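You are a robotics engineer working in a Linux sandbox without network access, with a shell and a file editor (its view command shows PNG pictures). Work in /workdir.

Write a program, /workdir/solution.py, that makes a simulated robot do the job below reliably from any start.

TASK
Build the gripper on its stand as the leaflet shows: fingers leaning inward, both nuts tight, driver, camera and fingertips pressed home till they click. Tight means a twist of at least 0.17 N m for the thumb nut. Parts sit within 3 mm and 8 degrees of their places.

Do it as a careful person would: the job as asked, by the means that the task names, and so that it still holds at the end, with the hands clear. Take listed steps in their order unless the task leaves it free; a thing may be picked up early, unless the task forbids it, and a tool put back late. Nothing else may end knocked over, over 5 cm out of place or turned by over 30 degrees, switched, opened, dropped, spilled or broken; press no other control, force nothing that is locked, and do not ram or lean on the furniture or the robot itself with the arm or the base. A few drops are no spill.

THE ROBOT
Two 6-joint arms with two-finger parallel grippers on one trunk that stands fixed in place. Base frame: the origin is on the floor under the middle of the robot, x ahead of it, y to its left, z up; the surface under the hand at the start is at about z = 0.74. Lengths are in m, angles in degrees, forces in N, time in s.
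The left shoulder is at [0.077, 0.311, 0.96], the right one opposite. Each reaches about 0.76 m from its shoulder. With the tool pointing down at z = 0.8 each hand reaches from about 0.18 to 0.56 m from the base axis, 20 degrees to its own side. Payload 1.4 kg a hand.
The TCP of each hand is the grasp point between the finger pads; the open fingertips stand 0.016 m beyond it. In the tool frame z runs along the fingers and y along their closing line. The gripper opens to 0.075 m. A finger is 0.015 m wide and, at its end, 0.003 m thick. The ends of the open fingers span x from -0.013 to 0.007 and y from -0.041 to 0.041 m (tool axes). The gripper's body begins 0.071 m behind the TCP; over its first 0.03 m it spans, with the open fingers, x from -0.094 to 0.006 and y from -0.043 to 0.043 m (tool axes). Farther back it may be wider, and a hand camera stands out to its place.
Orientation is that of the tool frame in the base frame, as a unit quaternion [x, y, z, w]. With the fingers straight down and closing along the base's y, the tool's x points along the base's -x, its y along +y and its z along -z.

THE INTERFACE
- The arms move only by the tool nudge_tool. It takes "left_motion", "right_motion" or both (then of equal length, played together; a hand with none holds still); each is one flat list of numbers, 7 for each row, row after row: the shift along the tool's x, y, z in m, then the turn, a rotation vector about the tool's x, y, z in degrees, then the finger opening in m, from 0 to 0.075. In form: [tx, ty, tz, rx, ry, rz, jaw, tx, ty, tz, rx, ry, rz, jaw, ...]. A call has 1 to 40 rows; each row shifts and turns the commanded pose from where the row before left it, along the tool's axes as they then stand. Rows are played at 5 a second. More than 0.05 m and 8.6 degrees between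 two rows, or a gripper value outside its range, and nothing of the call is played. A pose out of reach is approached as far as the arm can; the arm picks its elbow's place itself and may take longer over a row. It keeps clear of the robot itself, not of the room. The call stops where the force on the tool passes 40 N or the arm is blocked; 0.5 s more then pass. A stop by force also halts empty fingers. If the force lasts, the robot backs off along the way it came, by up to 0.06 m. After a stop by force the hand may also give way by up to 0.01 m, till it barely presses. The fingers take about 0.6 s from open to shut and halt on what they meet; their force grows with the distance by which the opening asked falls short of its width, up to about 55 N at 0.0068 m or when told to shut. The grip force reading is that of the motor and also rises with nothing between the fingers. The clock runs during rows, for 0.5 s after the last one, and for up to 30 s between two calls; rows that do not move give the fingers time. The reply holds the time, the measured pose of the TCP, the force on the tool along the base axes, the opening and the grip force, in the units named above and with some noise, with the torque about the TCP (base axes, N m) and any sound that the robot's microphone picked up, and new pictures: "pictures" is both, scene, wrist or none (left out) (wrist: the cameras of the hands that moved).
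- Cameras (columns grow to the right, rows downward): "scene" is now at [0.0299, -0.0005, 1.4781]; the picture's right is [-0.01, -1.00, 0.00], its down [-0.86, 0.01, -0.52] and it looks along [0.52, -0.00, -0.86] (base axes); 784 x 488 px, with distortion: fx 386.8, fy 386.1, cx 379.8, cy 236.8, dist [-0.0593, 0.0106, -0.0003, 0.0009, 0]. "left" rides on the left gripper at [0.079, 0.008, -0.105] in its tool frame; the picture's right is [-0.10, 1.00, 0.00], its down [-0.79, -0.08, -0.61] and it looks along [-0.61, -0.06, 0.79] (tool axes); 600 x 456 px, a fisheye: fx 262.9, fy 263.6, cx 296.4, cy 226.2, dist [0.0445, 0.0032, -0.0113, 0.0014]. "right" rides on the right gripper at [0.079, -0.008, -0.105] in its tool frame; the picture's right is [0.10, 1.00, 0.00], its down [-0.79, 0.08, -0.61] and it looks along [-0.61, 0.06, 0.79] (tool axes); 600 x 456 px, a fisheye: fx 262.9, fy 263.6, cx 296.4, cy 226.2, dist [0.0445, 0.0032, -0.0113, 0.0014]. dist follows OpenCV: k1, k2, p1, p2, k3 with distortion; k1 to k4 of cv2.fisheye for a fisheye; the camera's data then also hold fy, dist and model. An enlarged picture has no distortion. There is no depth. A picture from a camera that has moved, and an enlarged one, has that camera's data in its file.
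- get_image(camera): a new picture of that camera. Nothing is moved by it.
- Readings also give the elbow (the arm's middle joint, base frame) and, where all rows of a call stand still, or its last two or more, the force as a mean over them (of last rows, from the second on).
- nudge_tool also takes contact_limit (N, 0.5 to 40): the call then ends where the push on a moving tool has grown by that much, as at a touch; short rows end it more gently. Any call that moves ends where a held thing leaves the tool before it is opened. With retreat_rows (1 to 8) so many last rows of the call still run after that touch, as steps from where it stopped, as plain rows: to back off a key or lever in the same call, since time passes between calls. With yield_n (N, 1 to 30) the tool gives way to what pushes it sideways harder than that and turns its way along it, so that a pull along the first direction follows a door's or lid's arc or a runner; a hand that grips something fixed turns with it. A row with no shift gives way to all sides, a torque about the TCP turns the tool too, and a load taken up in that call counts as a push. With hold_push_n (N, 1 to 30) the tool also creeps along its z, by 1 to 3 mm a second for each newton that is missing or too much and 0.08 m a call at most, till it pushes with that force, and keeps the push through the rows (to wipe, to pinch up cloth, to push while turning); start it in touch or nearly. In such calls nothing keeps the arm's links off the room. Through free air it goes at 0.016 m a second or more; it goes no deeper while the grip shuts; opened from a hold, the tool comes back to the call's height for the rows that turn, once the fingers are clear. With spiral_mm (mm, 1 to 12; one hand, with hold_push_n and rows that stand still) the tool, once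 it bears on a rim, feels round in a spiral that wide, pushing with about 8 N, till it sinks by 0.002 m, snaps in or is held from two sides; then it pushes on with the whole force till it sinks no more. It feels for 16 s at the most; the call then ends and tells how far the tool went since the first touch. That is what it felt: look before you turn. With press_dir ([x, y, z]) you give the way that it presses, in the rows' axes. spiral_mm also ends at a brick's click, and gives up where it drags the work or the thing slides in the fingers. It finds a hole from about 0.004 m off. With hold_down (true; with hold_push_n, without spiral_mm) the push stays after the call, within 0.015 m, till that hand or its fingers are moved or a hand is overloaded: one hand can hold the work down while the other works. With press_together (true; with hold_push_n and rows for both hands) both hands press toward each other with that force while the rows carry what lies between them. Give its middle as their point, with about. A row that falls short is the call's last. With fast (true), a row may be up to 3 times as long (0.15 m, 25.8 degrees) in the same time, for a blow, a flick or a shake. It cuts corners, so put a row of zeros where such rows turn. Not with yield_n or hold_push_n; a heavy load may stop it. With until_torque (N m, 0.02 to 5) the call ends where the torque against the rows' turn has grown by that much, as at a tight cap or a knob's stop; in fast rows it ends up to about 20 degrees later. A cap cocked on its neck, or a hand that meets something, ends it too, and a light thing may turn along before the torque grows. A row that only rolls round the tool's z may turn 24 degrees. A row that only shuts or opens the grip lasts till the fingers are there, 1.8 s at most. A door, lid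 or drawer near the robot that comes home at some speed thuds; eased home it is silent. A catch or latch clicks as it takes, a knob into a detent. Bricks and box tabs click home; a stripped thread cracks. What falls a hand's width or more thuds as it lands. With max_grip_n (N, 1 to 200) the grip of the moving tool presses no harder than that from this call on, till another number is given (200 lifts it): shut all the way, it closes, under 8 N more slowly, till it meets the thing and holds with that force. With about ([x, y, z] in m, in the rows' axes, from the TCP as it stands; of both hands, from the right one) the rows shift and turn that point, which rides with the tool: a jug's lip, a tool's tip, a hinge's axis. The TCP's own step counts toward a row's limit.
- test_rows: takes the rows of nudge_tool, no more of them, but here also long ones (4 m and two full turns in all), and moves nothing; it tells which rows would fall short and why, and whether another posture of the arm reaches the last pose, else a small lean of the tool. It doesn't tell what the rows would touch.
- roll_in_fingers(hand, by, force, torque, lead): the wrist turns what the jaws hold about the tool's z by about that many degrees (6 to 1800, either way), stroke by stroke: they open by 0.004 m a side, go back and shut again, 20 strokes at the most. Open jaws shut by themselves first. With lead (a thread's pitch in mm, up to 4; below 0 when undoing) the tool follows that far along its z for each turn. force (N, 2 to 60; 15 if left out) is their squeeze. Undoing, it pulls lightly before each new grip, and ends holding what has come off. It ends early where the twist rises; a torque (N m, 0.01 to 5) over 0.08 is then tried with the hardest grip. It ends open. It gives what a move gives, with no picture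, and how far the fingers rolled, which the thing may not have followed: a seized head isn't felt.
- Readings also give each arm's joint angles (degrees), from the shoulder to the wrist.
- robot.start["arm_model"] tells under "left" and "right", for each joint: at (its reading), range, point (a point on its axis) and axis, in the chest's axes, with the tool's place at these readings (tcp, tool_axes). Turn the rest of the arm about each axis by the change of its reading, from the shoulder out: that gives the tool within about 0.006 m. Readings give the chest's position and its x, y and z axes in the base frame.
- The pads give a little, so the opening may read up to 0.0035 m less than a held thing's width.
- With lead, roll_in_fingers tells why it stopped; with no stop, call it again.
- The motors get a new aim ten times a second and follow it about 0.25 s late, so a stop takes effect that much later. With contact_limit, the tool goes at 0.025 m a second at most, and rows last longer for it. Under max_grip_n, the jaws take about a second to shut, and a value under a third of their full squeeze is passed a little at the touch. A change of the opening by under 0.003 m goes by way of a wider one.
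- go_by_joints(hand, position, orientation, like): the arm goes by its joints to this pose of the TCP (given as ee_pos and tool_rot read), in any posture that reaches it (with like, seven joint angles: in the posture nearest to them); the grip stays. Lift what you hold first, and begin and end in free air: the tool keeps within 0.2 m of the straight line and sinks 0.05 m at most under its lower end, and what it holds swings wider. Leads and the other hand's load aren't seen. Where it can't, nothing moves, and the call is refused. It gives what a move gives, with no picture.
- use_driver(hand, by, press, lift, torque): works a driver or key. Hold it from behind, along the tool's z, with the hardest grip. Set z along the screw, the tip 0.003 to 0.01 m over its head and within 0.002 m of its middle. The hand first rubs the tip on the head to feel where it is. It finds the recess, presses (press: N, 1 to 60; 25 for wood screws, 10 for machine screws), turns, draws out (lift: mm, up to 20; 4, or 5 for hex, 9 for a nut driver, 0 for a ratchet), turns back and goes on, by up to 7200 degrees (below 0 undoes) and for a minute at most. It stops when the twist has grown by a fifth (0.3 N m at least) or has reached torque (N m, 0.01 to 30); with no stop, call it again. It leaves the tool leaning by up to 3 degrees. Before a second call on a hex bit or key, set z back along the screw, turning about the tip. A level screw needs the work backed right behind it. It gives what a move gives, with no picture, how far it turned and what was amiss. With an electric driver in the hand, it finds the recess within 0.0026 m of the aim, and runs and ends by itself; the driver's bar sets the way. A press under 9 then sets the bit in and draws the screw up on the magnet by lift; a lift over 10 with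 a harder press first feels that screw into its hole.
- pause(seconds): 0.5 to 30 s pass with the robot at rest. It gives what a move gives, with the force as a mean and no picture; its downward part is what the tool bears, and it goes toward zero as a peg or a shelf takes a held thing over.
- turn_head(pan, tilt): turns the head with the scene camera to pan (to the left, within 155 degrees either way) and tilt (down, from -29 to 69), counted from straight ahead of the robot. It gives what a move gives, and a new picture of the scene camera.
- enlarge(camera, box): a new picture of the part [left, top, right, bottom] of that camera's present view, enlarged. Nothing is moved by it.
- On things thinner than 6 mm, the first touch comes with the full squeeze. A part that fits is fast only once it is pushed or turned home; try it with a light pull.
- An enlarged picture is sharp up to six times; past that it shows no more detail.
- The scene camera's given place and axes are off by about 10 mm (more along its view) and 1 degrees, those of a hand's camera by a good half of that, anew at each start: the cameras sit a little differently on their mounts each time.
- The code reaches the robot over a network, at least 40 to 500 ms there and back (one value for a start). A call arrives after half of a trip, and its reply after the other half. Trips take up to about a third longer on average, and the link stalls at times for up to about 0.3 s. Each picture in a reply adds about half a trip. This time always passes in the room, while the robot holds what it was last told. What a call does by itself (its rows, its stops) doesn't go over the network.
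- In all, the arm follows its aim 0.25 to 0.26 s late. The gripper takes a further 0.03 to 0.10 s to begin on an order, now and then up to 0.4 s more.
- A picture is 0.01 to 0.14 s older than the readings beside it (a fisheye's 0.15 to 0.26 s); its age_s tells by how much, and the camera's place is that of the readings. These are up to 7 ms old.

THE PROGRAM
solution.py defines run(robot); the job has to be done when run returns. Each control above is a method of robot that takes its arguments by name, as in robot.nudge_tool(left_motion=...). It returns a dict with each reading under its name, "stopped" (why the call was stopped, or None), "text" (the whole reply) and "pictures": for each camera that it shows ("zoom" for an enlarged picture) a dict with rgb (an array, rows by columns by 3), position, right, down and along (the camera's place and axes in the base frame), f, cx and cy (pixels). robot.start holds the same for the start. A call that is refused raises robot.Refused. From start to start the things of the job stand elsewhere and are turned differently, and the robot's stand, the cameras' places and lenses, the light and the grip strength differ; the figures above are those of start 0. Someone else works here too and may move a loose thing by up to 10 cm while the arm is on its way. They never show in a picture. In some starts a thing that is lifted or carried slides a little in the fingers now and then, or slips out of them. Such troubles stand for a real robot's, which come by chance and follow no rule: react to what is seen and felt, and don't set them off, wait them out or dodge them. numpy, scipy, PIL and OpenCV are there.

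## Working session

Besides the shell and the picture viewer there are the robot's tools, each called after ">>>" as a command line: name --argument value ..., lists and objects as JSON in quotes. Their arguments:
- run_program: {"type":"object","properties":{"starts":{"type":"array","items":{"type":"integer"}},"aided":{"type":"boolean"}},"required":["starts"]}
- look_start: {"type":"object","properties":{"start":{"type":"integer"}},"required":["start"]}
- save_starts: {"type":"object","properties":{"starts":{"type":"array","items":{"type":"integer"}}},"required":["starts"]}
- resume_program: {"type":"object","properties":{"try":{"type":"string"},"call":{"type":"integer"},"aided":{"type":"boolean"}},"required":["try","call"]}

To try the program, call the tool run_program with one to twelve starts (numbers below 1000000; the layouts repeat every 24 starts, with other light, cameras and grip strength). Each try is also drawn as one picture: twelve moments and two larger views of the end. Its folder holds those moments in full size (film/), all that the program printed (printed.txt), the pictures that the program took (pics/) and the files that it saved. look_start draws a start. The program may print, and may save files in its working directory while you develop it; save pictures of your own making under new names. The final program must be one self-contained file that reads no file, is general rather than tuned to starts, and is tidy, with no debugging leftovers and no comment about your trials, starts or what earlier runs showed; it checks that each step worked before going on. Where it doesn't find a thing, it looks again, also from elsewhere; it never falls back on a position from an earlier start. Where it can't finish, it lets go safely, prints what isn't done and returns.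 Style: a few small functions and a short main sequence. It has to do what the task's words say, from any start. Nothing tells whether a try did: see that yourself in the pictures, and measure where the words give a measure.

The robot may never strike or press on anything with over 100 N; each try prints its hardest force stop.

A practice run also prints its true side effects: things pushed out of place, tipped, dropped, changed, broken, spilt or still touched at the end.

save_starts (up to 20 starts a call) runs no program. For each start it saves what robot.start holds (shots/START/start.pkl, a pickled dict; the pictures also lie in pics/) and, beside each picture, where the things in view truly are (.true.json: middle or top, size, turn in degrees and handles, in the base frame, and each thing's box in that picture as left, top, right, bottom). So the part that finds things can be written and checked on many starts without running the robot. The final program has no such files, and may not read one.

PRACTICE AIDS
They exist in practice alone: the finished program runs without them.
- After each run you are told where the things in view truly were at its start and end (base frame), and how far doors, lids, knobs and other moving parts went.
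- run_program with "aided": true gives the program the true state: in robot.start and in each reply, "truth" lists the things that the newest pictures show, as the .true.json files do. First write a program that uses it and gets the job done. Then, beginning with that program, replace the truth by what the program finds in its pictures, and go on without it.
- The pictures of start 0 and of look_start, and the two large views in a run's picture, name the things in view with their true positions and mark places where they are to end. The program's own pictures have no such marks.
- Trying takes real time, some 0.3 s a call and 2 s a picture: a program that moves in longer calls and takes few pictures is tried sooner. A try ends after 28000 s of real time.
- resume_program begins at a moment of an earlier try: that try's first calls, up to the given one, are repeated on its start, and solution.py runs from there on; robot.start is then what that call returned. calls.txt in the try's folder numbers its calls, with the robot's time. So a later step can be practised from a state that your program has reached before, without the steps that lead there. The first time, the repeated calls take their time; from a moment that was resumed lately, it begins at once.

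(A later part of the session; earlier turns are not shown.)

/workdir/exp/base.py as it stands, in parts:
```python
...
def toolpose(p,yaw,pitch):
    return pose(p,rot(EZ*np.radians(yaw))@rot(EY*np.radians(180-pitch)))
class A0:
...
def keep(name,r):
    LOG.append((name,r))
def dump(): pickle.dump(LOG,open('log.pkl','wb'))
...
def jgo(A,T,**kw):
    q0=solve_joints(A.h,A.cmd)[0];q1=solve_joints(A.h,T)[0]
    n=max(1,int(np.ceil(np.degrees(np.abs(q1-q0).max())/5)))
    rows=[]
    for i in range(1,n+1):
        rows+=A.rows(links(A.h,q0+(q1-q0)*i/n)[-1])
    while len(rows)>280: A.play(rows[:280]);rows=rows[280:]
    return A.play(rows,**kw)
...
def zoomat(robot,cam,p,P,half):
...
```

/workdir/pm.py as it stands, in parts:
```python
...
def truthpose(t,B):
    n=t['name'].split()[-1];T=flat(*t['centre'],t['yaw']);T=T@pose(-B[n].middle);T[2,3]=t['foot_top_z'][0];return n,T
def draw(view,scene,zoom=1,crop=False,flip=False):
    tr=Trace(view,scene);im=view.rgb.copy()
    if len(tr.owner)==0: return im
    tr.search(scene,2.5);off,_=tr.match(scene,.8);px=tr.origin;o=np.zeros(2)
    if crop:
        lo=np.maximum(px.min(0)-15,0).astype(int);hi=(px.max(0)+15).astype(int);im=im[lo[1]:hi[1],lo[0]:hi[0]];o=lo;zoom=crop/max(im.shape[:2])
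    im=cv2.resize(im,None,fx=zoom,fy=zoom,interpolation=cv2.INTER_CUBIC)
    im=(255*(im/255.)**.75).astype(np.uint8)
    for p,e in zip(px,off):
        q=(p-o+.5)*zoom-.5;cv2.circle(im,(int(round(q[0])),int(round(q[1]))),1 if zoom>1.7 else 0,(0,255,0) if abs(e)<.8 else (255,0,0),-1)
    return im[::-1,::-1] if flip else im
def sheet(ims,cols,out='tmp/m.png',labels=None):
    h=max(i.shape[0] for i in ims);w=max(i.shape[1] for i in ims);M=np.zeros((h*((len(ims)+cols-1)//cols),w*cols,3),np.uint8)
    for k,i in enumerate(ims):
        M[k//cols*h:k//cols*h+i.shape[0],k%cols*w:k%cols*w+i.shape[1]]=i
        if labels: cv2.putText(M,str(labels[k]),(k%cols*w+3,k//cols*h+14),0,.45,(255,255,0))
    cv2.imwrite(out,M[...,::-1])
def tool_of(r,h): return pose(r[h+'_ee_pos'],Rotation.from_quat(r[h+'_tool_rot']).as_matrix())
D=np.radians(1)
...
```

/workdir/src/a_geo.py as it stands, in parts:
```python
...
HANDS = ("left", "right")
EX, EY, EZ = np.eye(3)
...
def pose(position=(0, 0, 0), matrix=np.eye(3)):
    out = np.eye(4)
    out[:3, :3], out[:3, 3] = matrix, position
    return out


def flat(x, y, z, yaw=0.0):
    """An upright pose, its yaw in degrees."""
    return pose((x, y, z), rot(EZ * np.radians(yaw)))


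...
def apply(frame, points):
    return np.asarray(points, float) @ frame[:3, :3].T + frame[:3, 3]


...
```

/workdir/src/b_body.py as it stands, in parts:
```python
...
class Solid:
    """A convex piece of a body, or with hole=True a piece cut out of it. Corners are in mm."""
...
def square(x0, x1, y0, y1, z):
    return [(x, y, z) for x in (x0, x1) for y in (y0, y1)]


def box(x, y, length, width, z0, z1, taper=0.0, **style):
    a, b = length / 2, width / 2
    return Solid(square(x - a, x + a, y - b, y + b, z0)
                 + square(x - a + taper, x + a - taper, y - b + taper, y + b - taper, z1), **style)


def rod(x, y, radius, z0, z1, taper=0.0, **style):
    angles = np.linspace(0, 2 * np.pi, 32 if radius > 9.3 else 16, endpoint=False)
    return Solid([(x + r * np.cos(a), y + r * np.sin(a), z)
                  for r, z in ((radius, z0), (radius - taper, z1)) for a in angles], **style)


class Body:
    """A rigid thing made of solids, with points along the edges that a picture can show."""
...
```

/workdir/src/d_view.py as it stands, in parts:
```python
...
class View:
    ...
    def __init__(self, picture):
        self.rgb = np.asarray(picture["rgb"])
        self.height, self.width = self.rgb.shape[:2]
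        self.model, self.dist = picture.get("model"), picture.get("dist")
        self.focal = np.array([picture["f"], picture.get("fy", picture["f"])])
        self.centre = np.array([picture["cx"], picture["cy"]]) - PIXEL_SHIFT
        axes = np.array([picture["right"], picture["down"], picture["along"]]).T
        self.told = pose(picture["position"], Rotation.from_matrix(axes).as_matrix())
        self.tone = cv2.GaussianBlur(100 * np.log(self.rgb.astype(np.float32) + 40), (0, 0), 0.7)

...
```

```bash
cd /workdir && ls -la --time-style=full-iso runs/008_start7 runs/008_start3 | cut -c30-; head -c 1500 runs/008_start7/calls.txt; echo; sed -n '1,33p;52,85p' runs/008_start3/out.txt | cut -c1-100; tail -1 runs/008_start3/out.txt | cut -c1-1200
```

```text
096 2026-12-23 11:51:11.636949485 +0000 .
096 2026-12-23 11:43:32.208932693 +0000 ..
372 1970-01-01 00:00:00.000000000 +0000 calls.txt
096 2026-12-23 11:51:11.516949480 +0000 film
872 1970-01-01 00:00:00.000000000 +0000 film.png
762 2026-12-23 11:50:51.794782785 +0000 out.txt
096 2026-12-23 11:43:32.620041302 +0000 pics
  0 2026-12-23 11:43:32.573111814 +0000 printed.txt
275 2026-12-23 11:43:32.224643815 +0000 solution.py



096 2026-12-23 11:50:08.560947179 +0000 .
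096 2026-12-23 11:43:32.208932693 +0000 ..
367 1970-01-01 00:00:00.000000000 +0000 calls.txt
096 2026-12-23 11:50:08.524947178 +0000 film
200 1970-01-01 00:00:00.000000000 +0000 film.png
747 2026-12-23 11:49:50.611048892 +0000 out.txt
096 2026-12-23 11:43:31.428407183 +0000 pics
  0 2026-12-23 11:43:31.396896695 +0000 printed.txt
275 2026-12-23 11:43:31.039435186 +0000 solution.py
1 2.0 s nudge_tool
2 5.7 s nudge_tool
3 9.4 s nudge_tool
4 13.1 s nudge_tool
5 16.8 s nudge_tool
6 20.5 s nudge_tool
7 24.2 s nudge_tool
8 27.9 s nudge_tool
9 30.8 s nudge_tool
10 33.7 s nudge_tool
11 36.6 s nudge_tool
12 39.5 s nudge_tool
13 42.4 s nudge_tool
14 45.3 s nudge_tool
15 48.2 s nudge_tool
16 51.3 s nudge_tool
17 54.4 s nudge_tool
18 57.5 s nudge_tool
19 60.6 s nudge_tool
20 63.7 s nudge_tool
21 66.8 s nudge_tool
22 69.9 s nudge_tool
23 73.3 s nudge_tool
24 76.9 s nudge_tool
25 80.3 s nudge_tool
26 83.9 s nudge_tool
27 87.3 s nudge_tool
28 90.8 s nudge_tool
29 94.3 s nudge_tool
30 96.0 s nudge_tool
31 97.5 s nudge_tool
32 99.0 s nudge_tool
33 100.5 s nudge_tool
34 102.0 s nudge_tool
35 103.4 s nudge_tool
36 104.9 s nudge_tool
37 106.4 s nudge_tool
38 107.9 s nudge_tool
39 109.4 s nudge_tool
40 110.9 s nudge_tool
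41 112.4 s nudge_tool
42 113.9 s nudge_tool
43 115.4 s nudge_tool
44 116.9 s nudge_tool
45 118.4 s nudge_tool
46 119.8 s nudge_tool
47 121.3 s nudge_tool
48 122.8 s nudge_tool
49 124.3 s nudge_tool
50 125.8 s nudge_tool
51 127.3 s nudge_tool
52 128.8 s nudge_tool
53 130.3 s nudge_tool
54 131.8 s nudge_tool
55 133.3 s nudge_tool
56 135.0 s nudge_tool
57 136.4 s nudge_tool
58 137.9 s nudge_tool
59 139.4 s nudge_tool
60 140.9 s nudge_tool
61 142.4 s nudge_tool
62 143.9 s nudge_tool
63 145.4 s nudge_tool
64 146.9 s nudge_tool
65 148.4 s nudge_tool
66 149.9 s nudge_tool
67 151.3 s nudge_tool
68 152.8 s nudge_tool
69 154.3 s nudge_tool
70 155.8 s nudge_tool
71 1
q [ 29.46  34.58 -10.29  46.78  -6.54  18.37]
up 0.015 step 0.003
   [-1.6  1.3  2.4] dq [ 0.06 -0.1  -0.43  0.75  0.34  0.59] [0.0, 0.6, 2.8] 6.3
   [-0.9  1.3  1.9] dq [ 0.06  0.1  -0.65  0.82  0.22  0.68] [-0.5, -0.3, 2.8] 10.3
   [ 0.1 -0.3 -0.7] dq [-0.01 -0.03 -0.25  0.4   0.3   0.62] [-0.9, -0.8, 2.3] 14.3
   [ 0.5  0.  -1. ] dq [ 0.    0.1  -0.39  0.41  0.31  0.52] [-0.9, -0.4, 2.9] 18.3
   [ 1.5 -0.3 -0.9] dq [-0.09  0.27 -0.68  0.52  0.35  0.43] [0.3, 0.4, 2.5] 22.3
   [-0.7 -0.4  0.5] dq [-0.05  0.1  -0.54  0.58  0.25  0.34] [0.3, -0.2, 2.2] 26.3
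   [-0.9 -0.2  0.1] dq [-0.01  0.1  -0.45  0.5   0.24  0.37] [-0.7, -1.1, 2.2] 30.3
up 0.015 step 0.0075
   [-1.4 -0.2 -0.6] dq [-0.07 -0.06  0.19  0.11  0.32  0.22] [-3.3, -1.8, 1.0] 33.5
   [-0.5  0.1  0.2] dq [-0.1   0.12 -0.28  0.41  0.31  0.3 ] [-0.5, -0.2, 2.4] 36.7
   [-0.4  0.6 -0.6] dq [0.02 0.04 0.   0.11 0.25 0.29] [-0.5, 0.4, 2.6] 39.9
   [ 0.6  0.1 -1.3] dq [-0.11  0.21 -0.11  0.04  0.27  0.28] [-0.5, -0.6, 3.1] 43.1
   [-0.2  0.4 -0.7] dq [-0.02  0.06 -0.    0.1   0.24  0.36] [0.6, -0.8, 2.2] 46.3
   [-0.3 -0.1 -0.7] dq [-0.01  0.02  0.22 -0.09  0.24  0.37] [-1.0, -1.1, 2.1] 49.5
   [ 0.4 -0.5 -0.4] dq [-0.11  0.09  0.03  0.02  0.25  0.4 ] [0.1, 0.3, 3.0] 52.7
up 0.03 step 0.005
   [-0.8  0.2 -2.6] dq [-0.02  0.24  0.16 -0.11  0.2   0.25] [1.8, 0.5, 1.8] 56.1
   [-1.1  0.5 -2.2] dq [ 0.01  0.06  0.39 -0.3   0.25  0.28] [-0.2, 0.4, 2.2] 59.6
   [-0.3  0.1 -1.1] dq [ 0.04  0.05  0.65 -0.55  0.24  0.31] [0.3, -0.1, 2.2] 63.0
   [ 0.4  0.7 -0.8] dq [ 0.06  0.25  0.26 -0.36  0.23  0.33] [0.4, -0.2, 2.8] 66.4
   [-0.9  0.  -0.1] dq [ 0.09  0.02  0.45 -0.16  0.16  0.35] [-2.2, -1.7, 1.6] 69.8
   [-0.2 -0.5 -0.3] dq [ 0.06 -0.17  0.84 -0.46  0.11  0.42] [-0.8, -0.6, 2.6] 73.2
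   [-0.3 -0.5 -0.8] dq [ 0.06 -0.17  0.95 -0.58  0.11  0.43] [-0.2, -0.7, 2.7] 76.6
up 0.006 step 0.002
   [-3.1 -0.3 -5.4] dq [ 0.07 -0.14  1.43 -0.99  0.19  0.22] [2.2, 1.2, 2.5] 80.4
   [-2.   0.5 -4.2] dq [ 0.09  0.11  0.74 -0.55  0.18  0.24] [-1.3, 0.1, 3.2] 84.2
   [ 0.2 -0.2  0.4] dq [ 0.07 -0.01  0.85 -0.64  0.13  0.32] [-0.8, 0.4, 3.6] 88.0
   [-1.  -0.3 -1.1] dq [ 0.12 -0.1   1.33 -0.92  0.16  0.38] [0.6, 0.7, 1.9] 91.8
   [-1.  -0.5 -1.3] dq [ 0.09 -0.11  1.4  -0.98  0.16  0.36] [-0.1, 0.0, 0.9] 95.6
   [0.3 0.5 0.6] dq [ 0.15 -0.14  1.33 -1.    0.11  0.28] [-1.0, -0.5, 1.8] 99.4
   [-0.5 -0.3 -1.7] dq [ 0.11 -0.04  1.66 -1.15  0.08  0.49] [2.4, 0.9, 1.8] 103.2
q [11.42 17.59 17.4  55.01 -0.   61.42]
up 0.015 step 0.003
   [-2.5 -2.2 -6.2] dq [ 0.12 -0.06  1.48 -1.45 -0.73 -0.49] [-0.5, -0.5, 2.6] 392.6
   [-2.8 -1.9 -6.1] dq [ 0.18 -0.12  1.53 -1.44 -0.73 -0.43] [-0.2, -0.7, 2.1] 396.6
   [0.5 0.  0.6] dq [ 0.16 -0.1   1.35 -1.28 -0.73 -0.45] [-0.4, -1.0, 1.0] 400.6
   [ 0.2  0.1 -0.1] dq [ 0.19 -0.1   1.52 -1.45 -0.73 -0.42] [-0.7, -1.4, 0.1] 404.6
   [-0.1 -0.3 -0.2] dq [ 0.12 -0.19  1.66 -1.5  -0.73 -0.33] [-0.7, 0.3, 3.4] 408.6
   [0.4 0.2 0.8] dq [ 0.15 -0.14  1.41 -1.29 -0.73 -0.46] [0.1, -1.3, 2.7] 412.6
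   [0.4 0.1 0.4] dq [ 0.05 -0.11  1.48 -1.38 -0.57 -0.41] [-0.8, -0.3, 2.2] 416.6
up 0.015 step 0.0075
   [-1.9 -1.4 -4.6] dq [ 0.13 -0.05  1.11 -1.06 -0.57 -0.17] [0.3, -0.1, 3.2] 419.7
   [-3.  -1.6 -4.8] dq [ 0.14 -0.26  1.43 -1.18 -0.57 -0.17] [-0.7, 0.1, 2.9] 422.9
   [ 0.4  0.  -0.5] dq [ 0.13 -0.15  1.39 -1.25 -0.57 -0.32] [-0.4, -0.8, 2.2] 426.1
   [ 0.1  0.3 -0.5] dq [ 0.2  -0.2   1.46 -1.26 -0.57 -0.26] [-2.5, -0.9, 0.8] 429.3
   [ 1.1 -0.1 -0.1] dq [ 0.09 -0.05  1.16 -1.12 -0.57 -0.36] [-1.1, -0.4, 3.0] 432.5
   [-0.4  0.2  0.3] dq [ 0.14 -0.14  1.21 -1.07 -0.57 -0.32] [-1.4, -0.9, 1.0] 435.7
   [-0.2 -0.2 -0.1] dq [ 0.06 -0.1   1.25 -1.16 -0.57 -0.29] [-2.1, -0.3, 0.5] 438.9
up 0.03 step 0.005
   [-2.7 -1.4 -5. ] dq [ 0.16 -0.18  1.37 -1.2  -0.57 -0.14] [-0.4, 0.9, 2.8] 442.3
   [-2.8 -2.1 -5.5] dq [ 0.04 -0.2   1.52 -1.33 -0.57 -0.16] [-0.8, 0.7, 2.7] 445.7
   [ 0.   0.6 -0.7] dq [ 0.11 -0.17  1.65 -1.55 -0.48 -0.34] [0.3, -0.6, 1.3] 449.1
   [ 0.2  1.1 -0.5] dq [ 0.24 -0.06  1.44 -1.39 -0.57 -0.32] [-0.3, -1.3, 2.1] 452.5
   [ 0.3  0.8 -1.5] dq [ 0.15  0.1   1.49 -1.5  -0.5  -0.31] [-1.2, -1.2, 1.9] 455.9
   [ 0.1 -0.1  0.1] dq [ 0.15  0.    1.58 -1.58 -0.57 -0.2 ] [-0.3, 0.7, 2.7] 459.4
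   [ 0.  -0.3  1.5] dq [ 0.08 -0.2   1.51 -1.39 -0.48 -0.23] [0.3, 0.0, 2.3] 462.7
up 0.006 step 0.002
   [-2.6 -1.9 -6.8] dq [ 0.02 -0.1   1.71 -1.69 -0.48 -0.18] [-0.5, 1.1, 2.7] 466.5
   [-3.3 -1.8 -6.9] dq [ 0.06 -0.22  1.91 -1.76 -0.48 -0.14] [-0.2, 0.0, 2.8] 470.3
   [0.5 0.3 0.4] dq [ 0.11 -0.16  1.7  -1.62 -0.48 -0.35] [-0.3, 0.0, 3.1] 474.1
   [ 0.2  0.  -0.4] dq [ 0.08 -0.03  1.73 -1.62 -0.5  -0.37] [0.8, -0.1, 2.3] 477.9
   [ 0.7  0.3 -0.7] dq [ 0.07  0.05  1.7  -1.74 -0.41 -0.39] [-0.4, 1.0, 2.6] 481.7
   [-0.5 -0.3 -0.3] dq [ 0.03 -0.06  1.93 -1.85 -0.41 -0.28] [0.0, -1.3, 2.9] 485.5
   [-0.2  0.4 -0.9] dq [ 0.15  0.1   1.86 -1.94 -0.41 -0.31] [-0.8, -0.7, 3.1] 489.2
joint 0
{'stopped': None, 'text': "time: 770.9\nleft_ee_pos: [0.2809, 0.4275, 1.0042]\nleft_tool_rot: [-0.006, 1.0, 0.001, -0.003]\nleft_ft_force: [0.4, 0.1, -0.3]\nleft_mean force: [-0.01, 0.1, 0.05]\nleft_wrist_torque: [0.01, 0.01, 0.02]\nleft_width: 0.075\nleft_gripper_force: 0.1\nleft_joint angles: [-25.6, 5.2, 0.0, 93.7, 81.3, 90.2, -24.9]\nleft_elbow: [0.099, 0.3191, 1.223]\nright_ee_pos: [0.3556, -0.2037, 0.8693]\nright_tool_rot: [0.413, 0.911, -0.004, 0.004]\nright_ft_force: [1.4, 0.6, -1.0]\nright_mean force: [3.3, 1.09, -0.91]\nright_wrist_torque: [-0.06, 0.01, -0.08]\nright_width: 0.0295\nright_gripper_force: 0.1\nright_joint angles: [11.3, 17.5, 0.0, 110.0, 52.4, 90.7, 60.1]\nright_elbow: [0.158, -0.28, 1.2119]\nright joints allow a turn about the tool's z of: [50.0, -190.0]\nchest position: [0.0001, -0.0001, 0.9598]\nchest axes: [[1.0, 0.0, 0.0], [0.0, 1.0, 0.0], [0.0, 0.0, 1.0]]\nhead pan, tilt: [-10.9, 63.4]", 'time': 770.9, 'left_ee_pos': [0.2809, 0.4275, 1.0042], 'left_tool_rot': [-0.006, 1.0, 0.001, -0.003], 'left_ft_force': [0.4, 0.1, -0.3], 'left_mean force': [-0.01, 0.1, 0.05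], 'left_wrist_torque': [0.01, 0.01, 0.02], 'left_width': 0.075, 'left_gripper_force': 0.1, 'le
```

```bash
cd /workdir && cat > exp/e5.py <<'EOF'
def run(robot):
    t0=time.time()
    arms={h:A0(robot,h) for h in HANDS}
    home={'left':toolpose([0.12,0.55,1.0],75,0),'right':toolpose([0.12,-0.55,1.0],-75,0)}
    for h in HANDS: jgo(arms[h],home[h])
    r=robot.get_image(camera='scene');keep('scene',r)
    truth=r['truth'];sp=r['pictures']['scene'];rng=np.random.default_rng(1)
    for t in truth:
        if t['name']!='leaflet': keep('s_'+t['name'].split()[-1],zoomat(robot,'scene',sp,np.array(t['centre']),.10 if t['size'][0]>.1 else .08))
    a=np.array(sp['along']);p=np.array(sp['position'])
    keep('s_stand',zoomat(robot,'scene',sp,p+a*(0.77-p[2])/a[2],.2))
    dump()
EOF
cat src/a_geo.py exp/base.py exp/e5.py > solution.py; df -h . | tail -1
```

```text
/dev/vda        252G  2.1G   80G   3% /
```

>>> run_program --starts '[0,1,2,3,4,5,6,7,8,9,10,11]' --aided true

```text
start 0: the program ran to its end; ended at 19 s after 18 calls; force stops 0; side effects: none; picture: runs/009_start0/film.png
truly, at the start (base frame, m): gear motor middle [0.664, 0.273, 0.772], turned 158.0 degrees; guide channel middle [0.423, 0.511, 0.748], turned -128.0 degrees; pinion middle [0.714, 0.276, 0.751], turned 86.0 degrees; slotted cover middle [0.408, -0.27, 0.744], turned -122.0 degrees; toothed slider middle [0.416, -0.042, 0.757], turned -105.0 degrees; gripper finger middle [0.626, 0.002, 0.774], turned -11.0 degrees; toothed slider middle [0.414, 0.276, 0.757], turned -69.0 degrees; gripper finger middle [0.548, -0.194, 0.774], turned 81.0 degrees; motor driver middle [0.778, 0.337, 0.756], turned -62.0 degrees; thumb nut middle [0.305, -0.227, 0.747], turned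 -98.0 degrees; rubber fingertip middle [0.325, -0.055, 0.753], turned -108.0 degrees; thumb nut middle [0.354, 0.17, 0.747], turned 103.0 degrees; rubber fingertip middle [0.474, -0.152, 0.753], turned -136.0 degrees; palm camera middle [0.613, 0.176, 0.754], turned 26.0 degrees
truly, at the end (base frame, m): gear motor middle [0.664, 0.273, 0.772], turned 158.0 degrees; guide channel middle [0.423, 0.511, 0.748], turned -128.0 degrees; pinion middle [0.714, 0.276, 0.751], turned 86.0 degrees; slotted cover middle [0.408, -0.27, 0.744], turned -122.0 degrees; toothed slider middle [0.416, -0.042, 0.757], turned -105.0 degrees; gripper finger middle [0.626, 0.002, 0.774], turned -11.0 degrees; toothed slider middle [0.414, 0.276, 0.757], turned -69.0 degrees; gripper finger middle [0.548, -0.194, 0.774], turned 81.0 degrees; motor driver middle [0.778, 0.337, 0.756], turned -62.0 degrees; thumb nut middle [0.305, -0.227, 0.747], turned -98.0 degrees; rubber fingertip middle [0.325, -0.055, 0.753], turned -108.0 degrees; thumb nut middle [0.354, 0.17, 0.747], turned 103.0 degrees; rubber fingertip middle [0.474, -0.152, 0.753], turned -136.0 degrees; palm camera middle [0.613, 0.176, 0.754], turned 26.0 degrees

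start 1: the program ran to its end; ended at 11 s after 18 calls; force stops 0; side effects: none; picture: runs/009_start1/film.png
truly, at the start (base frame, m): gear motor middle [0.283, -0.109, 0.772], turned 78.0 degrees; guide channel middle [0.357, 0.363, 0.748], turned -84.0 degrees; pinion middle [0.463, 0.332, 0.751], turned 49.0 degrees; slotted cover middle [0.412, -0.34, 0.744], turned 61.0 degrees; toothed slider middle [0.682, 0.269, 0.757], turned 48.0 degrees; gripper finger middle [0.686, -0.333, 0.774], turned -10.0 degrees; toothed slider middle [0.515, 0.388, 0.757], turned 180.0 degrees; gripper finger middle [0.357, -0.224, 0.774], turned -143.0 degrees; motor driver middle [0.455, 0.182, 0.756], turned -111.0 degrees; thumb nut middle [0.612, -0.337, 0.747], turned -82.0 degrees; rubber fingertip middle [0.454, 0.126, 0.753], turned 155.0 degrees; thumb nut middle [0.35, -0.149, 0.747], turned 140.0 degrees; rubber fingertip middle [0.442, -0.224, 0.753], turned -178.0 degrees; palm camera middle [0.399, 0.174, 0.754], turned 80.0 degrees
truly, at the end (base frame, m): gear motor middle [0.283, -0.109, 0.772], turned 78.0 degrees; guide channel middle [0.357, 0.363, 0.748], turned -84.0 degrees; pinion middle [0.463, 0.332, 0.751], turned 49.0 degrees; slotted cover middle [0.412, -0.34, 0.744], turned 61.0 degrees; toothed slider middle [0.682, 0.269, 0.757], turned 48.0 degrees; gripper finger middle [0.686, -0.333, 0.774], turned -10.0 degrees; toothed slider middle [0.515, 0.388, 0.757], turned 180.0 degrees; gripper finger middle [0.357, -0.224, 0.774], turned -143.0 degrees; motor driver middle [0.455, 0.182, 0.756], turned -111.0 degrees; thumb nut middle [0.612, -0.337, 0.747], turned -82.0 degrees; rubber fingertip middle [0.454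, 0.126, 0.753], turned 155.0 degrees; thumb nut middle [0.35, -0.149, 0.747], turned 140.0 degrees; rubber fingertip middle [0.442, -0.224, 0.753], turned -178.0 degrees; palm camera middle [0.399, 0.174, 0.754], turned 80.0 degrees

start 2: the program ran to its end; ended at 15 s after 18 calls; force stops 0; side effects: none; picture: runs/009_start2/film.png
truly, at the start (base frame, m): gear motor middle [0.519, 0.202, 0.772], turned 170.0 degrees; guide channel middle [0.311, 0.321, 0.748], turned 92.0 degrees; pinion middle [0.332, -0.038, 0.751], turned 96.0 degrees; slotted cover middle [0.341, -0.331, 0.744], turned -157.0 degrees; toothed slider middle [0.439, 0.163, 0.757], turned -2.0 degrees; gripper finger middle [0.36, -0.162, 0.774], turned -119.0 degrees; toothed slider middle [0.489, 0.426, 0.757], turned 137.0 degrees; gripper finger middle [0.384, -0.458, 0.774], turned 160.0 degrees; motor driver middle [0.568, 0.137, 0.756], turned -145.0 degrees; thumb nut middle [0.383, 0.022, 0.747], turned -120.0 degrees; rubber fingertip middle [0.503, -0.23, 0.753], turned 109.0 degrees; thumb nut middle [0.464, -0.186, 0.747], turned -163.0 degrees; rubber fingertip middle [0.491, -0.331, 0.753], turned -54.0 degrees; palm camera middle [0.608, 0.262, 0.754], turned -154.0 degrees
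truly, at the end (base frame, m): gear motor middle [0.519, 0.202, 0.772], turned 170.0 degrees; guide channel middle [0.311, 0.321, 0.748], turned 92.0 degrees; pinion middle [0.332, -0.038, 0.751], turned 96.0 degrees; slotted cover middle [0.341, -0.331, 0.744], turned -157.0 degrees; toothed slider middle [0.439, 0.163, 0.757], turned -2.0 degrees; gripper finger middle [0.36, -0.162, 0.774], turned -119.0 degrees; toothed slider middle [0.489, 0.426, 0.757], turned 137.0 degrees; gripper finger middle [0.384, -0.458, 0.774], turned 160.0 degrees; motor driver middle [0.568, 0.137, 0.756], turned -145.0 degrees; thumb nut middle [0.383, 0.022, 0.747], turned -120.0 degrees; rubber fingertip middle [0.503, -0.23, 0.753], turned 109.0 degrees; thumb nut middle [0.464, -0.186, 0.747], turned -163.0 degrees; rubber fingertip middle [0.491, -0.331, 0.753], turned -54.0 degrees; palm camera middle [0.608, 0.262, 0.754], turned -154.0 degrees

start 3: the program ran to its end; ended at 20 s after 18 calls; force stops 0; side effects: none; picture: runs/009_start3/film.png
truly, at the start (base frame, m): gear motor middle [0.606, 0.063, 0.772], turned -32.0 degrees; guide channel middle [0.358, 0.288, 0.748], turned 128.0 degrees; pinion middle [0.588, -0.254, 0.751], turned 10.0 degrees; slotted cover middle [0.314, -0.319, 0.744], turned 70.0 degrees; toothed slider middle [0.483, 0.087, 0.757], turned -76.0 degrees; gripper finger middle [0.412, -0.392, 0.774], turned -149.0 degrees; toothed slider middle [0.49, 0.368, 0.757], turned -171.0 degrees; gripper finger middle [0.404, -0.247, 0.774], turned -37.0 degrees; motor driver middle [0.343, 0.151, 0.756], turned -64.0 degrees; thumb nut middle [0.369, 0.063, 0.747], turned -174.0 degrees; rubber fingertip middle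 [0.382, -0.063, 0.753], turned 163.0 degrees; thumb nut middle [0.504, -0.343, 0.747], turned 64.0 degrees; rubber fingertip middle [0.347, -0.468, 0.753], turned 94.0 degrees; palm camera middle [0.501, 0.207, 0.754], turned 147.0 degrees
truly, at the end (base frame, m): gear motor middle [0.606, 0.063, 0.772], turned -32.0 degrees; guide channel middle [0.358, 0.288, 0.748], turned 128.0 degrees; pinion middle [0.588, -0.254, 0.751], turned 10.0 degrees; slotted cover middle [0.314, -0.319, 0.744], turned 70.0 degrees; toothed slider middle [0.483, 0.087, 0.757], turned -76.0 degrees; gripper finger middle [0.412, -0.392, 0.774], turned -149.0 degrees; toothed slider middle [0.49, 0.368, 0.757], turned -171.0 degrees; gripper finger middle [0.404, -0.247, 0.774], turned -37.0 degrees; motor driver middle [0.343, 0.151, 0.756], turned -64.0 degrees; thumb nut middle [0.369, 0.063, 0.747], turned -174.0 degrees; rubber fingertip middle [0.382, -0.063, 0.753], turned 163.0 degrees; thumb nut middle [0.504, -0.343, 0.747], turned 64.0 degrees; rubber fingertip middle [0.347, -0.468, 0.753], turned 94.0 degrees; palm camera middle [0.501, 0.207, 0.754], turned 147.0 degrees

start 4: the program ran to its end; ended at 17 s after 18 calls; force stops 0; side effects: none; picture: runs/009_start4/film.png
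truly, at the start (base frame, m): gear motor middle [0.358, 0.201, 0.772], turned 129.0 degrees; guide channel middle [0.16, 0.492, 0.748], turned -92.0 degrees; pinion middle [0.255, 0.725, 0.751], turned -59.0 degrees; slotted cover middle [0.519, 0.088, 0.744], turned 173.0 degrees; toothed slider middle [0.247, 0.403, 0.757], turned -45.0 degrees; gripper finger middle [0.298, 0.346, 0.774], turned -106.0 degrees; toothed slider middle [0.316, 0.601, 0.757], turned 25.0 degrees; gripper finger middle [0.541, 0.448, 0.774], turned 35.0 degrees; motor driver middle [0.433, 0.246, 0.756], turned -29.0 degrees; rubber fingertip middle [0.281, 0.25, 0.753], turned 68.0 degrees; thumb nut middle [0.551, 0.264, 0.747], turned -150.0 degrees; rubber fingertip middle [0.541, 0.384, 0.753], turned 57.0 degrees; palm camera middle [0.115, 0.626, 0.754], turned 25.0 degrees
truly, at the end (base frame, m): gear motor middle [0.358, 0.201, 0.772], turned 129.0 degrees; guide channel middle [0.16, 0.492, 0.748], turned -92.0 degrees; pinion middle [0.255, 0.725, 0.751], turned -59.0 degrees; slotted cover middle [0.519, 0.088, 0.744], turned 173.0 degrees; toothed slider middle [0.247, 0.403, 0.757], turned -45.0 degrees; gripper finger middle [0.298, 0.346, 0.774], turned -106.0 degrees; toothed slider middle [0.316, 0.601, 0.757], turned 25.0 degrees; gripper finger middle [0.541, 0.448, 0.774], turned 35.0 degrees; motor driver middle [0.433, 0.246, 0.756], turned -29.0 degrees; thumb nut middle [0.498, 0.471, 0.747], turned 129.0 degrees; rubber fingertip middle [0.281, 0.25, 0.753], turned 68.0 degrees; thumb nut middle [0.551, 0.264, 0.747], turned -150.0 degrees; rubber fingertip middle [0.541, 0.384, 0.753], turned 57.0 degrees; palm camera middle [0.115, 0.626, 0.754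], turned 25.0 degrees; leaflet middle [0.515, 0.692, 0.873], turned -43.0 degrees

start 5: the program ran to its end; ended at 12 s after 18 calls; force stops 0; side effects: none; picture: runs/009_start5/film.png
truly, at the start (base frame, m): gear motor middle [0.63, 0.209, 0.772], turned -32.0 degrees; guide channel middle [0.35, 0.177, 0.748], turned 63.0 degrees; pinion middle [0.519, 0.13, 0.751], turned -3.0 degrees; slotted cover middle [0.329, -0.403, 0.744], turned -116.0 degrees; toothed slider middle [0.254, -0.025, 0.757], turned -13.0 degrees; gripper finger middle [0.446, -0.412, 0.774], turned 132.0 degrees; toothed slider middle [0.427, 0.356, 0.757], turned -80.0 degrees; gripper finger middle [0.542, -0.154, 0.774], turned 31.0 degrees; motor driver middle [0.557, -0.219, 0.756], turned 85.0 degrees; thumb nut middle [0.392, -0.517, 0.747], turned -48.0 degrees; rubber fingertip middle [0.402, 0.034, 0.753], turned 33.0 degrees; thumb nut middle [0.316, 0.055, 0.747], turned 137.0 degrees; rubber fingertip middle [0.533, -0.305, 0.753], turned 17.0 degrees; palm camera middle [0.537, -0.069, 0.754], turned -144.0 degrees
truly, at the end (base frame, m): gear motor middle [0.63, 0.209, 0.772], turned -32.0 degrees; guide channel middle [0.35, 0.177, 0.748], turned 63.0 degrees; pinion middle [0.519, 0.13, 0.751], turned -3.0 degrees; slotted cover middle [0.329, -0.403, 0.744], turned -116.0 degrees; toothed slider middle [0.254, -0.025, 0.757], turned -13.0 degrees; gripper finger middle [0.446, -0.412, 0.774], turned 132.0 degrees; toothed slider middle [0.427, 0.356, 0.757], turned -80.0 degrees; gripper finger middle [0.542, -0.154, 0.774], turned 31.0 degrees; motor driver middle [0.557, -0.219, 0.756], turned 85.0 degrees; thumb nut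 middle [0.392, -0.517, 0.747], turned -48.0 degrees; rubber fingertip middle [0.402, 0.034, 0.753], turned 33.0 degrees; thumb nut middle [0.316, 0.055, 0.747], turned 137.0 degrees; rubber fingertip middle [0.533, -0.305, 0.753], turned 17.0 degrees; palm camera middle [0.537, -0.069, 0.754], turned -144.0 degrees

start 6: the program ran to its end; ended at 14 s after 18 calls; force stops 0; side effects: none; picture: runs/009_start6/film.png
truly, at the start (base frame, m): gear motor middle [0.294, 0.178, 0.772], turned -70.0 degrees; guide channel middle [0.378, 0.324, 0.748], turned -69.0 degrees; pinion middle [0.651, -0.131, 0.751], turned 48.0 degrees; slotted cover middle [0.446, -0.461, 0.744], turned 91.0 degrees; toothed slider middle [0.504, 0.197, 0.757], turned -173.0 degrees; gripper finger middle [0.55, -0.176, 0.774], turned -14.0 degrees; toothed slider middle [0.631, 0.161, 0.757], turned -136.0 degrees; gripper finger middle [0.531, -0.276, 0.774], turned 92.0 degrees; motor driver middle [0.545, 0.327, 0.756], turned -155.0 degrees; thumb nut middle [0.401, 0.078, 0.747], turned 65.0 degrees; rubber fingertip middle [0.571, -0.098, 0.753], turned -125.0 degrees; thumb nut middle [0.451, -0.204, 0.747], turned 20.0 degrees; rubber fingertip middle [0.583, -0.329, 0.753], turned 61.0 degrees; palm camera middle [0.628, -0.061, 0.754], turned -99.0 degrees
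truly, at the end (base frame, m): gear motor middle [0.294, 0.178, 0.772], turned -70.0 degrees; guide channel middle [0.378, 0.324, 0.748], turned -69.0 degrees; pinion middle [0.651, -0.131, 0.751], turned 48.0 degrees; slotted cover middle [0.446, -0.461, 0.744], turned 91.0 degrees; toothed slider middle [0.504, 0.197, 0.757], turned -173.0 degrees; gripper finger middle [0.55, -0.176, 0.774], turned -14.0 degrees; toothed slider middle [0.631, 0.161, 0.757], turned -136.0 degrees; gripper finger middle [0.531, -0.276, 0.774], turned 92.0 degrees; motor driver middle [0.545, 0.327, 0.756], turned -155.0 degrees; thumb nut middle [0.401, 0.078, 0.747], turned 65.0 degrees; rubber fingertip middle [0.571, -0.098, 0.753], turned -125.0 degrees; thumb nut middle [0.451, -0.204, 0.747], turned 20.0 degrees; rubber fingertip middle [0.583, -0.329, 0.753], turned 61.0 degrees; palm camera middle [0.628, -0.061, 0.754], turned -99.0 degrees

start 7: the program ran to its end; ended at 12 s after 18 calls; force stops 0; side effects: none; picture: runs/009_start7/film.png
truly, at the start (base frame, m): gear motor middle [0.553, -0.027, 0.772], turned -155.0 degrees; guide channel middle [0.283, 0.405, 0.748], turned -65.0 degrees; pinion middle [0.584, 0.165, 0.751], turned 81.0 degrees; slotted cover middle [0.378, -0.437, 0.744], turned -50.0 degrees; toothed slider middle [0.253, 0.031, 0.757], turned 73.0 degrees; gripper finger middle [0.282, -0.217, 0.774], turned 76.0 degrees; toothed slider middle [0.417, 0.349, 0.757], turned -159.0 degrees; gripper finger middle [0.334, -0.256, 0.774], turned 144.0 degrees; motor driver middle [0.321, 0.155, 0.756], turned -131.0 degrees; thumb nut middle [0.322, 0.023, 0.747], turned -102.0 degrees; rubber fingertip middle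 [0.236, -0.097, 0.753], turned 76.0 degrees; thumb nut middle [0.415, 0.09, 0.747], turned -67.0 degrees; rubber fingertip middle [0.298, -0.076, 0.753], turned 180.0 degrees; palm camera middle [0.39, 0.142, 0.754], turned -144.0 degrees
truly, at the end (base frame, m): gear motor middle [0.553, -0.027, 0.772], turned -155.0 degrees; guide channel middle [0.283, 0.405, 0.748], turned -65.0 degrees; pinion middle [0.584, 0.165, 0.751], turned 81.0 degrees; slotted cover middle [0.378, -0.437, 0.744], turned -50.0 degrees; toothed slider middle [0.253, 0.031, 0.757], turned 73.0 degrees; gripper finger middle [0.282, -0.217, 0.774], turned 76.0 degrees; toothed slider middle [0.417, 0.349, 0.757], turned -159.0 degrees; gripper finger middle [0.334, -0.256, 0.774], turned 144.0 degrees; motor driver middle [0.321, 0.155, 0.756], turned -131.0 degrees; thumb nut middle [0.322, 0.023, 0.747], turned -102.0 degrees; rubber fingertip middle [0.236, -0.097, 0.753], turned 76.0 degrees; thumb nut middle [0.415, 0.09, 0.747], turned -67.0 degrees; rubber fingertip middle [0.298, -0.076, 0.753], turned 180.0 degrees; palm camera middle [0.39, 0.142, 0.754], turned -144.0 degrees

start 8: the program ran to its end; ended at 12 s after 18 calls; force stops 0; side effects: none; picture: runs/009_start8/film.png
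truly, at the start (base frame, m): gear motor middle [0.538, 0.316, 0.772], turned -111.0 degrees; guide channel middle [0.376, 0.284, 0.748], turned -21.0 degrees; pinion middle [0.595, 0.053, 0.751], turned -94.0 degrees; slotted cover middle [0.311, -0.4, 0.744], turned 98.0 degrees; toothed slider middle [0.371, 0.123, 0.757], turned 18.0 degrees; gripper finger middle [0.512, -0.304, 0.774], turned 172.0 degrees; toothed slider middle [0.292, 0.401, 0.757], turned -95.0 degrees; gripper finger middle [0.332, -0.219, 0.774], turned 145.0 degrees; motor driver middle [0.664, 0.132, 0.756], turned -32.0 degrees; thumb nut middle [0.526, -0.233, 0.747], turned -167.0 degrees; rubber fingertip middle [0.391, -0.461, 0.753], turned -46.0 degrees; thumb nut middle [0.586, -0.085, 0.747], turned -137.0 degrees; rubber fingertip middle [0.605, -0.198, 0.753], turned -110.0 degrees; palm camera middle [0.478, 0.173, 0.754], turned -104.0 degrees
truly, at the end (base frame, m): gear motor middle [0.538, 0.316, 0.772], turned -111.0 degrees; guide channel middle [0.376, 0.284, 0.748], turned -21.0 degrees; pinion middle [0.595, 0.053, 0.751], turned -94.0 degrees; slotted cover middle [0.311, -0.4, 0.744], turned 98.0 degrees; toothed slider middle [0.371, 0.123, 0.757], turned 18.0 degrees; gripper finger middle [0.512, -0.304, 0.774], turned 172.0 degrees; toothed slider middle [0.292, 0.401, 0.757], turned -95.0 degrees; gripper finger middle [0.332, -0.219, 0.774], turned 145.0 degrees; motor driver middle [0.664, 0.132, 0.756], turned -32.0 degrees; thumb nut middle [0.526, -0.233, 0.747], turned -167.0 degrees; rubber fingertip middle [0.391, -0.461, 0.753], turned -46.0 degrees; thumb nut middle [0.586, -0.085, 0.747], turned -137.0 degrees; rubber fingertip middle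 [0.605, -0.198, 0.753], turned -110.0 degrees; palm camera middle [0.478, 0.173, 0.754], turned -104.0 degrees

start 9: the program ran to its end; ended at 11 s after 18 calls; force stops 0; side effects: none; picture: runs/009_start9/film.png
truly, at the start (base frame, m): gear motor middle [0.564, 0.199, 0.772], turned -116.0 degrees; guide channel middle [0.32, 0.366, 0.748], turned -8.0 degrees; pinion middle [0.599, -0.051, 0.751], turned 91.0 degrees; slotted cover middle [0.416, -0.454, 0.744], turned -73.0 degrees; toothed slider middle [0.323, 0.177, 0.757], turned 158.0 degrees; gripper finger middle [0.525, -0.114, 0.774], turned -61.0 degrees; toothed slider middle [0.323, 0.079, 0.757], turned -88.0 degrees; gripper finger middle [0.285, -0.361, 0.774], turned -146.0 degrees; motor driver middle [0.331, 0.265, 0.756], turned -94.0 degrees; thumb nut middle [0.256, -0.204, 0.747], turned -7.0 degrees; rubber fingertip middle [0.372, -0.257, 0.753], turned 99.0 degrees; thumb nut middle [0.394, 0.058, 0.747], turned -1.0 degrees; rubber fingertip middle [0.504, -0.247, 0.753], turned 61.0 degrees; palm camera middle [0.313, -0.116, 0.754], turned -130.0 degrees
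truly, at the end (base frame, m): gear motor middle [0.564, 0.199, 0.772], turned -116.0 degrees; guide channel middle [0.32, 0.366, 0.748], turned -8.0 degrees; pinion middle [0.599, -0.051, 0.751], turned 91.0 degrees; slotted cover middle [0.416, -0.454, 0.744], turned -73.0 degrees; toothed slider middle [0.323, 0.177, 0.757], turned 158.0 degrees; gripper finger middle [0.525, -0.114, 0.774], turned -61.0 degrees; toothed slider middle [0.323, 0.079, 0.757], turned -88.0 degrees; gripper finger middle [0.285, -0.361, 0.774], turned -146.0 degrees; motor driver middle [0.331, 0.265, 0.756], turned -94.0 degrees; thumb nut middle [0.256, -0.204, 0.747], turned -7.0 degrees; rubber fingertip middle [0.372, -0.257, 0.753], turned 99.0 degrees; thumb nut middle [0.394, 0.058, 0.747], turned -1.0 degrees; rubber fingertip middle [0.504, -0.247, 0.753], turned 61.0 degrees; palm camera middle [0.313, -0.116, 0.754], turned -130.0 degrees

start 10: the program ran to its end; ended at 19 s after 18 calls; force stops 0; side effects: none; picture: runs/009_start10/film.png
truly, at the start (base frame, m): gear motor middle [0.339, 0.053, 0.772], turned -79.0 degrees; guide channel middle [0.342, 0.196, 0.748], turned -87.0 degrees; pinion middle [0.275, 0.063, 0.751], turned -54.0 degrees; slotted cover middle [0.324, -0.096, 0.744], turned 64.0 degrees; toothed slider middle [0.421, 0.157, 0.757], turned -9.0 degrees; gripper finger middle [0.511, -0.375, 0.774], turned -124.0 degrees; toothed slider middle [0.431, 0.376, 0.757], turned 57.0 degrees; gripper finger middle [0.334, -0.437, 0.774], turned 97.0 degrees; motor driver middle [0.33, 0.324, 0.756], turned -29.0 degrees; thumb nut middle [0.611, -0.033, 0.747], turned 67.0 degrees; rubber fingertip middle [0.563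, -0.293, 0.753], turned 64.0 degrees; thumb nut middle [0.434, -0.236, 0.747], turned 42.0 degrees; rubber fingertip middle [0.298, -0.238, 0.753], turned -142.0 degrees; palm camera middle [0.52, 0.101, 0.754], turned 16.0 degrees
truly, at the end (base frame, m): gear motor middle [0.339, 0.053, 0.772], turned -79.0 degrees; guide channel middle [0.342, 0.196, 0.748], turned -87.0 degrees; pinion middle [0.275, 0.063, 0.751], turned -54.0 degrees; slotted cover middle [0.324, -0.096, 0.744], turned 64.0 degrees; toothed slider middle [0.421, 0.157, 0.757], turned -9.0 degrees; gripper finger middle [0.511, -0.375, 0.774], turned -124.0 degrees; toothed slider middle [0.431, 0.376, 0.757], turned 57.0 degrees; gripper finger middle [0.334, -0.437, 0.774], turned 97.0 degrees; motor driver middle [0.33, 0.324, 0.756], turned -29.0 degrees; thumb nut middle [0.611, -0.033, 0.747], turned 67.0 degrees; rubber fingertip middle [0.563, -0.293, 0.753], turned 64.0 degrees; thumb nut middle [0.434, -0.236, 0.747], turned 42.0 degrees; rubber fingertip middle [0.298, -0.238, 0.753], turned -142.0 degrees; palm camera middle [0.52, 0.101, 0.754], turned 16.0 degrees

start 11: the program ran to its end; ended at 17 s after 18 calls; force stops 0; side effects: none; picture: runs/009_start11/film.png
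truly, at the start (base frame, m): gear motor middle [0.342, 0.156, 0.772], turned -70.0 degrees; guide channel middle [0.479, 0.228, 0.748], turned -45.0 degrees; pinion middle [0.363, -0.07, 0.751], turned -2.0 degrees; slotted cover middle [0.391, -0.304, 0.744], turned 33.0 degrees; toothed slider middle [0.524, 0.361, 0.757], turned 136.0 degrees; gripper finger middle [0.569, -0.268, 0.774], turned 96.0 degrees; toothed slider middle [0.384, 0.024, 0.757], turned -80.0 degrees; gripper finger middle [0.544, -0.359, 0.774], turned 68.0 degrees; motor driver middle [0.587, 0.049, 0.756], turned 137.0 degrees; thumb nut middle [0.634, -0.103, 0.747], turned -81.0 degrees; rubber fingertip middle [0.635, -0.063, 0.753], turned 81.0 degrees; thumb nut middle [0.407, -0.122, 0.747], turned 73.0 degrees; rubber fingertip middle [0.556, -0.431, 0.753], turned 128.0 degrees; palm camera middle [0.318, 0.034, 0.754], turned 147.0 degrees
truly, at the end (base frame, m): gear motor middle [0.342, 0.156, 0.772], turned -70.0 degrees; guide channel middle [0.479, 0.228, 0.748], turned -45.0 degrees; pinion middle [0.363, -0.07, 0.751], turned -2.0 degrees; slotted cover middle [0.391, -0.304, 0.744], turned 33.0 degrees; toothed slider middle [0.524, 0.361, 0.757], turned 136.0 degrees; gripper finger middle [0.569, -0.268, 0.774], turned 96.0 degrees; toothed slider middle [0.384, 0.024, 0.757], turned -80.0 degrees; gripper finger middle [0.544, -0.359, 0.774], turned 68.0 degrees; motor driver middle [0.587, 0.049, 0.756], turned 137.0 degrees; thumb nut middle [0.634, -0.103, 0.747], turned -81.0 degrees; rubber fingertip middle [0.635, -0.063, 0.753], turned 81.0 degrees; thumb nut middle [0.407, -0.122, 0.747], turned 73.0 degrees; rubber fingertip middle [0.556, -0.431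, 0.753], turned 128.0 degrees; palm camera middle [0.318, 0.034, 0.754], turned 147.0 degrees
```

```bash
cd /workdir; for d in runs/009*; do echo $d $(stat -c %y $d/solution.py $d/log.pkl | cut -c12-19); done
```

```text
runs/009_start0 11:53:45 11:54:13
runs/009_start1 11:54:22 11:54:41
runs/009_start10 11:53:07 11:53:34
runs/009_start11 11:53:45 11:54:12
runs/009_start2 11:54:25 11:54:46
runs/009_start3 11:53:45 11:54:13
runs/009_start4 11:53:05 11:53:32
runs/009_start5 11:53:04 11:53:27
runs/009_start6 11:53:46 11:54:10
runs/009_start7 11:53:06 11:53:28
runs/009_start8 11:54:19 11:54:42
runs/009_start9 11:54:18 11:54:41
```

```bash
cd /workdir && rm -f tmp/m.png && cat > src/c_models.py <<'EOF'
# ---------------------------------------------------------------- the kit (mm, from the middle of each underside)

SIDES = (1, -1)


def socket(x, y, length, width, z0, z1):
    return [box(x, y, length + 5.9, width + 5.9, z0, z1), box(x, y, length, width, z0, z1 - 1, hole=True),
            box(x, y, length, width, z1 - 1, z1, -0.95, hole=True)]


def pin(x, radius, z0, z1):
    return [rod(x, 0, radius, z0, z1 - 1), rod(x, 0, radius, z1 - 1, z1, 0.9)]


def stand_solids():
    solids = [box(0, -10, 190, 120, 0, 9.7, bevel=1.7), rod(0, 0, 40, 9.7, 18),
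              box(0, 0, 150.3, 56.4, 18, 25.6, bevel=1.4), rod(0, 0, 20, 25.6, 38),
              rod(0, 0, 16.5, 25.6, 36.4, hole=True), rod(0, 0, 16.5, 36.4, 38, -1.45, hole=True),
              box(0, -46, 52, 29.6, 9.7, 44, bevel=1.4),
              *socket(-37, 0, 16.85, 40.7, 25.6, 34.9), *socket(0, -46, 44.8, 22.8, 44, 52.9)]
    for s in SIDES:
        solids += [box(s * 66.5, 0, 17.1, 30.2, 25.6, 70.1, bevel=1.4), *pin(s * 66, 2.9, 70.1, 105.9)]
        solids += [rod(s * 84, y, 3.9, 9.7, 11.1) for y in (-59, 39)]
    return solids


def pinion_solids():
    tooth = [(r, s * w, z) for r, w in ((7, 1.34), (9.92, 1.34), (11.8, 0.52)) for s in SIDES for z in (0, 7.4)]
    tooth += [(7, 0, 9.65), (10.6, 0, 9.65)]
    return [rod(0, 0, 7.7, 0, 9.6), *pin(0, 6.55, 9.6, 22), rod(0, 0, 3.24, 0, 22, hole=True),
            *(Solid(apply(flat(0, 0, 0, 18 + 36 * k), tooth)) for k in range(10))]


def slider_solids():
    tooth = np.array([(s * w, y, z) for y, w in ((12.42, 2.22), (8.15, 0.68)) for s in SIDES for z in (2, 9.87)])
    return [box(0, 0, 18, 40.7, 0, 9.87, bevel=0.7), box(0, 0, 12, 16, 9.87, 33.5), box(0, 0, 12, 16, 33.5, 35, 1.5),
            box(-28, 16.385, 38, 7.93, 0, 9.87, bevel=0.7),
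            *(Solid(tooth - EX * (13.06 + 2 * np.pi * k)) for k in range(6))]


def finger_solids():
    return [box(0, 0, 22, 26, 0, 19.6), Solid(square(-8.9, 10.95, -10.9, 10.9, 19.6) + square(-19, -5, -10, 10, 54)),
            box(-12, 0, 8, 14, 54, 66), box(-12, 0, 8, 14, 66, 67.5, 1)]


BODY = {kind: Body(solids) for kind, solids in {
    "stand": stand_solids(),
    "driver": [box(0, 0, 16.1, 40, 0, 28, bevel=1.3), *(box(0, y, 13.8, 1.9, 28, 32.8) for y in range(-15, 16, 6))],
    "motor": [rod(0, 0, 16, 0, 25.9), rod(0, 0, 15.93, 25.9, 43.7), *pin(0, 5.95, 43.7, 48), *pin(0, 3, 48, 64)],
    "channel": [box(0, 0, 150, 55.7, 0, 15.6, bevel=0.66), box(0, 0, 112.3, 42.2, 5.1, 15.6, hole=True),
                *(rod(x, 0, r, 0, 15.6, hole=True) for x, r in ((-66, 3.55), (0, 6.6), (66, 3.55)))],
    "pinion": pinion_solids(),
    "slider": slider_solids(),
    "cover": [box(0, 0, 150, 56, 0, 7.9), *(box(s * 36.5, 0, 30.9, 17.4, 0, 7.9, hole=True) for s in SIDES),
              *(rod(x, 0, r, 0, 7.9, hole=True) for x, r in ((-66, 3.4), (0, 7.2), (66, 3.4)))],
    "nut": [rod(0, 0, 7.1, 0, 4.3), rod(0, 0, 11.85, 4.3, 14, bevel=0.6), rod(0, 0, 3.2, 0, 14, hole=True)],
    "finger": finger_solids(),
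    "fingertip": [box(0, 0, 15, 21, 0, 21.9), box(0, 0, 15, 21, 21.9, 25.9, 2.5)],
    "camera": [box(0, 0, 44, 22, 0, 25.9, bevel=1.65), *(rod(s * 12, 0, 6.5, 25.9, 28.7) for s in SIDES)],
}.items()}

# The turn in degrees after which a part looks the same; 0 for a round part.
PERIOD = {"stand": 360, "driver": 180, "motor": 0, "channel": 180, "pinion": 36, "slider": 360,
          "cover": 180, "nut": 0, "finger": 360, "fingertip": 180, "camera": 180}


def jaw_body(side):
    """One finger of the robot, in the tool frame with the grip shut."""
    cuts = [[(front, side * inner, z), (front, side * thick, z), (back, side * inner, z), (back, side * thin, z)]
            for z, front, back, inner, thick, thin in
            ((12.7, 5.5, -4.9, -0.1, 2.8, 2.8), (-14.3, 6.5, -27.6, 0.4, 7.0, 4.0),
             (-54.7, 8.5, -58.5, 1.8, 21.3, 14.8), (-67.8, 9.2, -75.0, 2.4, 21.0, 14.8))]
    return Body([Solid(cuts[k] + cuts[k + 1], drawn=k < 2) for k in range(3)], step=1.0)


JAWS = [jaw_body(side) for side in SIDES]
PALM = Body([box(-44, 0, 100, 100, -110, -68)], step=20)


EOF
cat > lib.py <<'EOF'
import json,os,pickle,sys,time,glob
for _f in sorted(glob.glob('/workdir/src/[a-y]_*.py')): exec(compile(open(_f).read(),_f,'exec'))
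np.set_printoptions(precision=2,suppress=True,linewidth=200)
D=np.radians(1)
_s=open('/workdir/pm.py').read();exec(_s[_s.index('def draw'):_s.index('def tool_of')])
def truthpose(t):
    n=t['name'].split()[-1];T=flat(*t['centre'],t['yaw'])@pose(-BODY[n].middle);T[2,3]=t['foot_top_z'][0];return n,T
EOF
sed -i 's/ - PIXEL_SHIFT/ - 0.5/' src/d_view.py
cat > t6.py <<'EOF'
exec(open('lib.py').read())
ims=[]
for s in (1,2,4,5,7,10):
    L=pickle.load(open(f'runs/009_start{s}/log.pkl','rb'));ims.append(L[0][1]['pictures']['scene']['rgb'])
sheet(ims,2)
EOF
time python t6.py
```

```text
real	0m1.209s
user	0m1.598s
sys	0m0.136s
```

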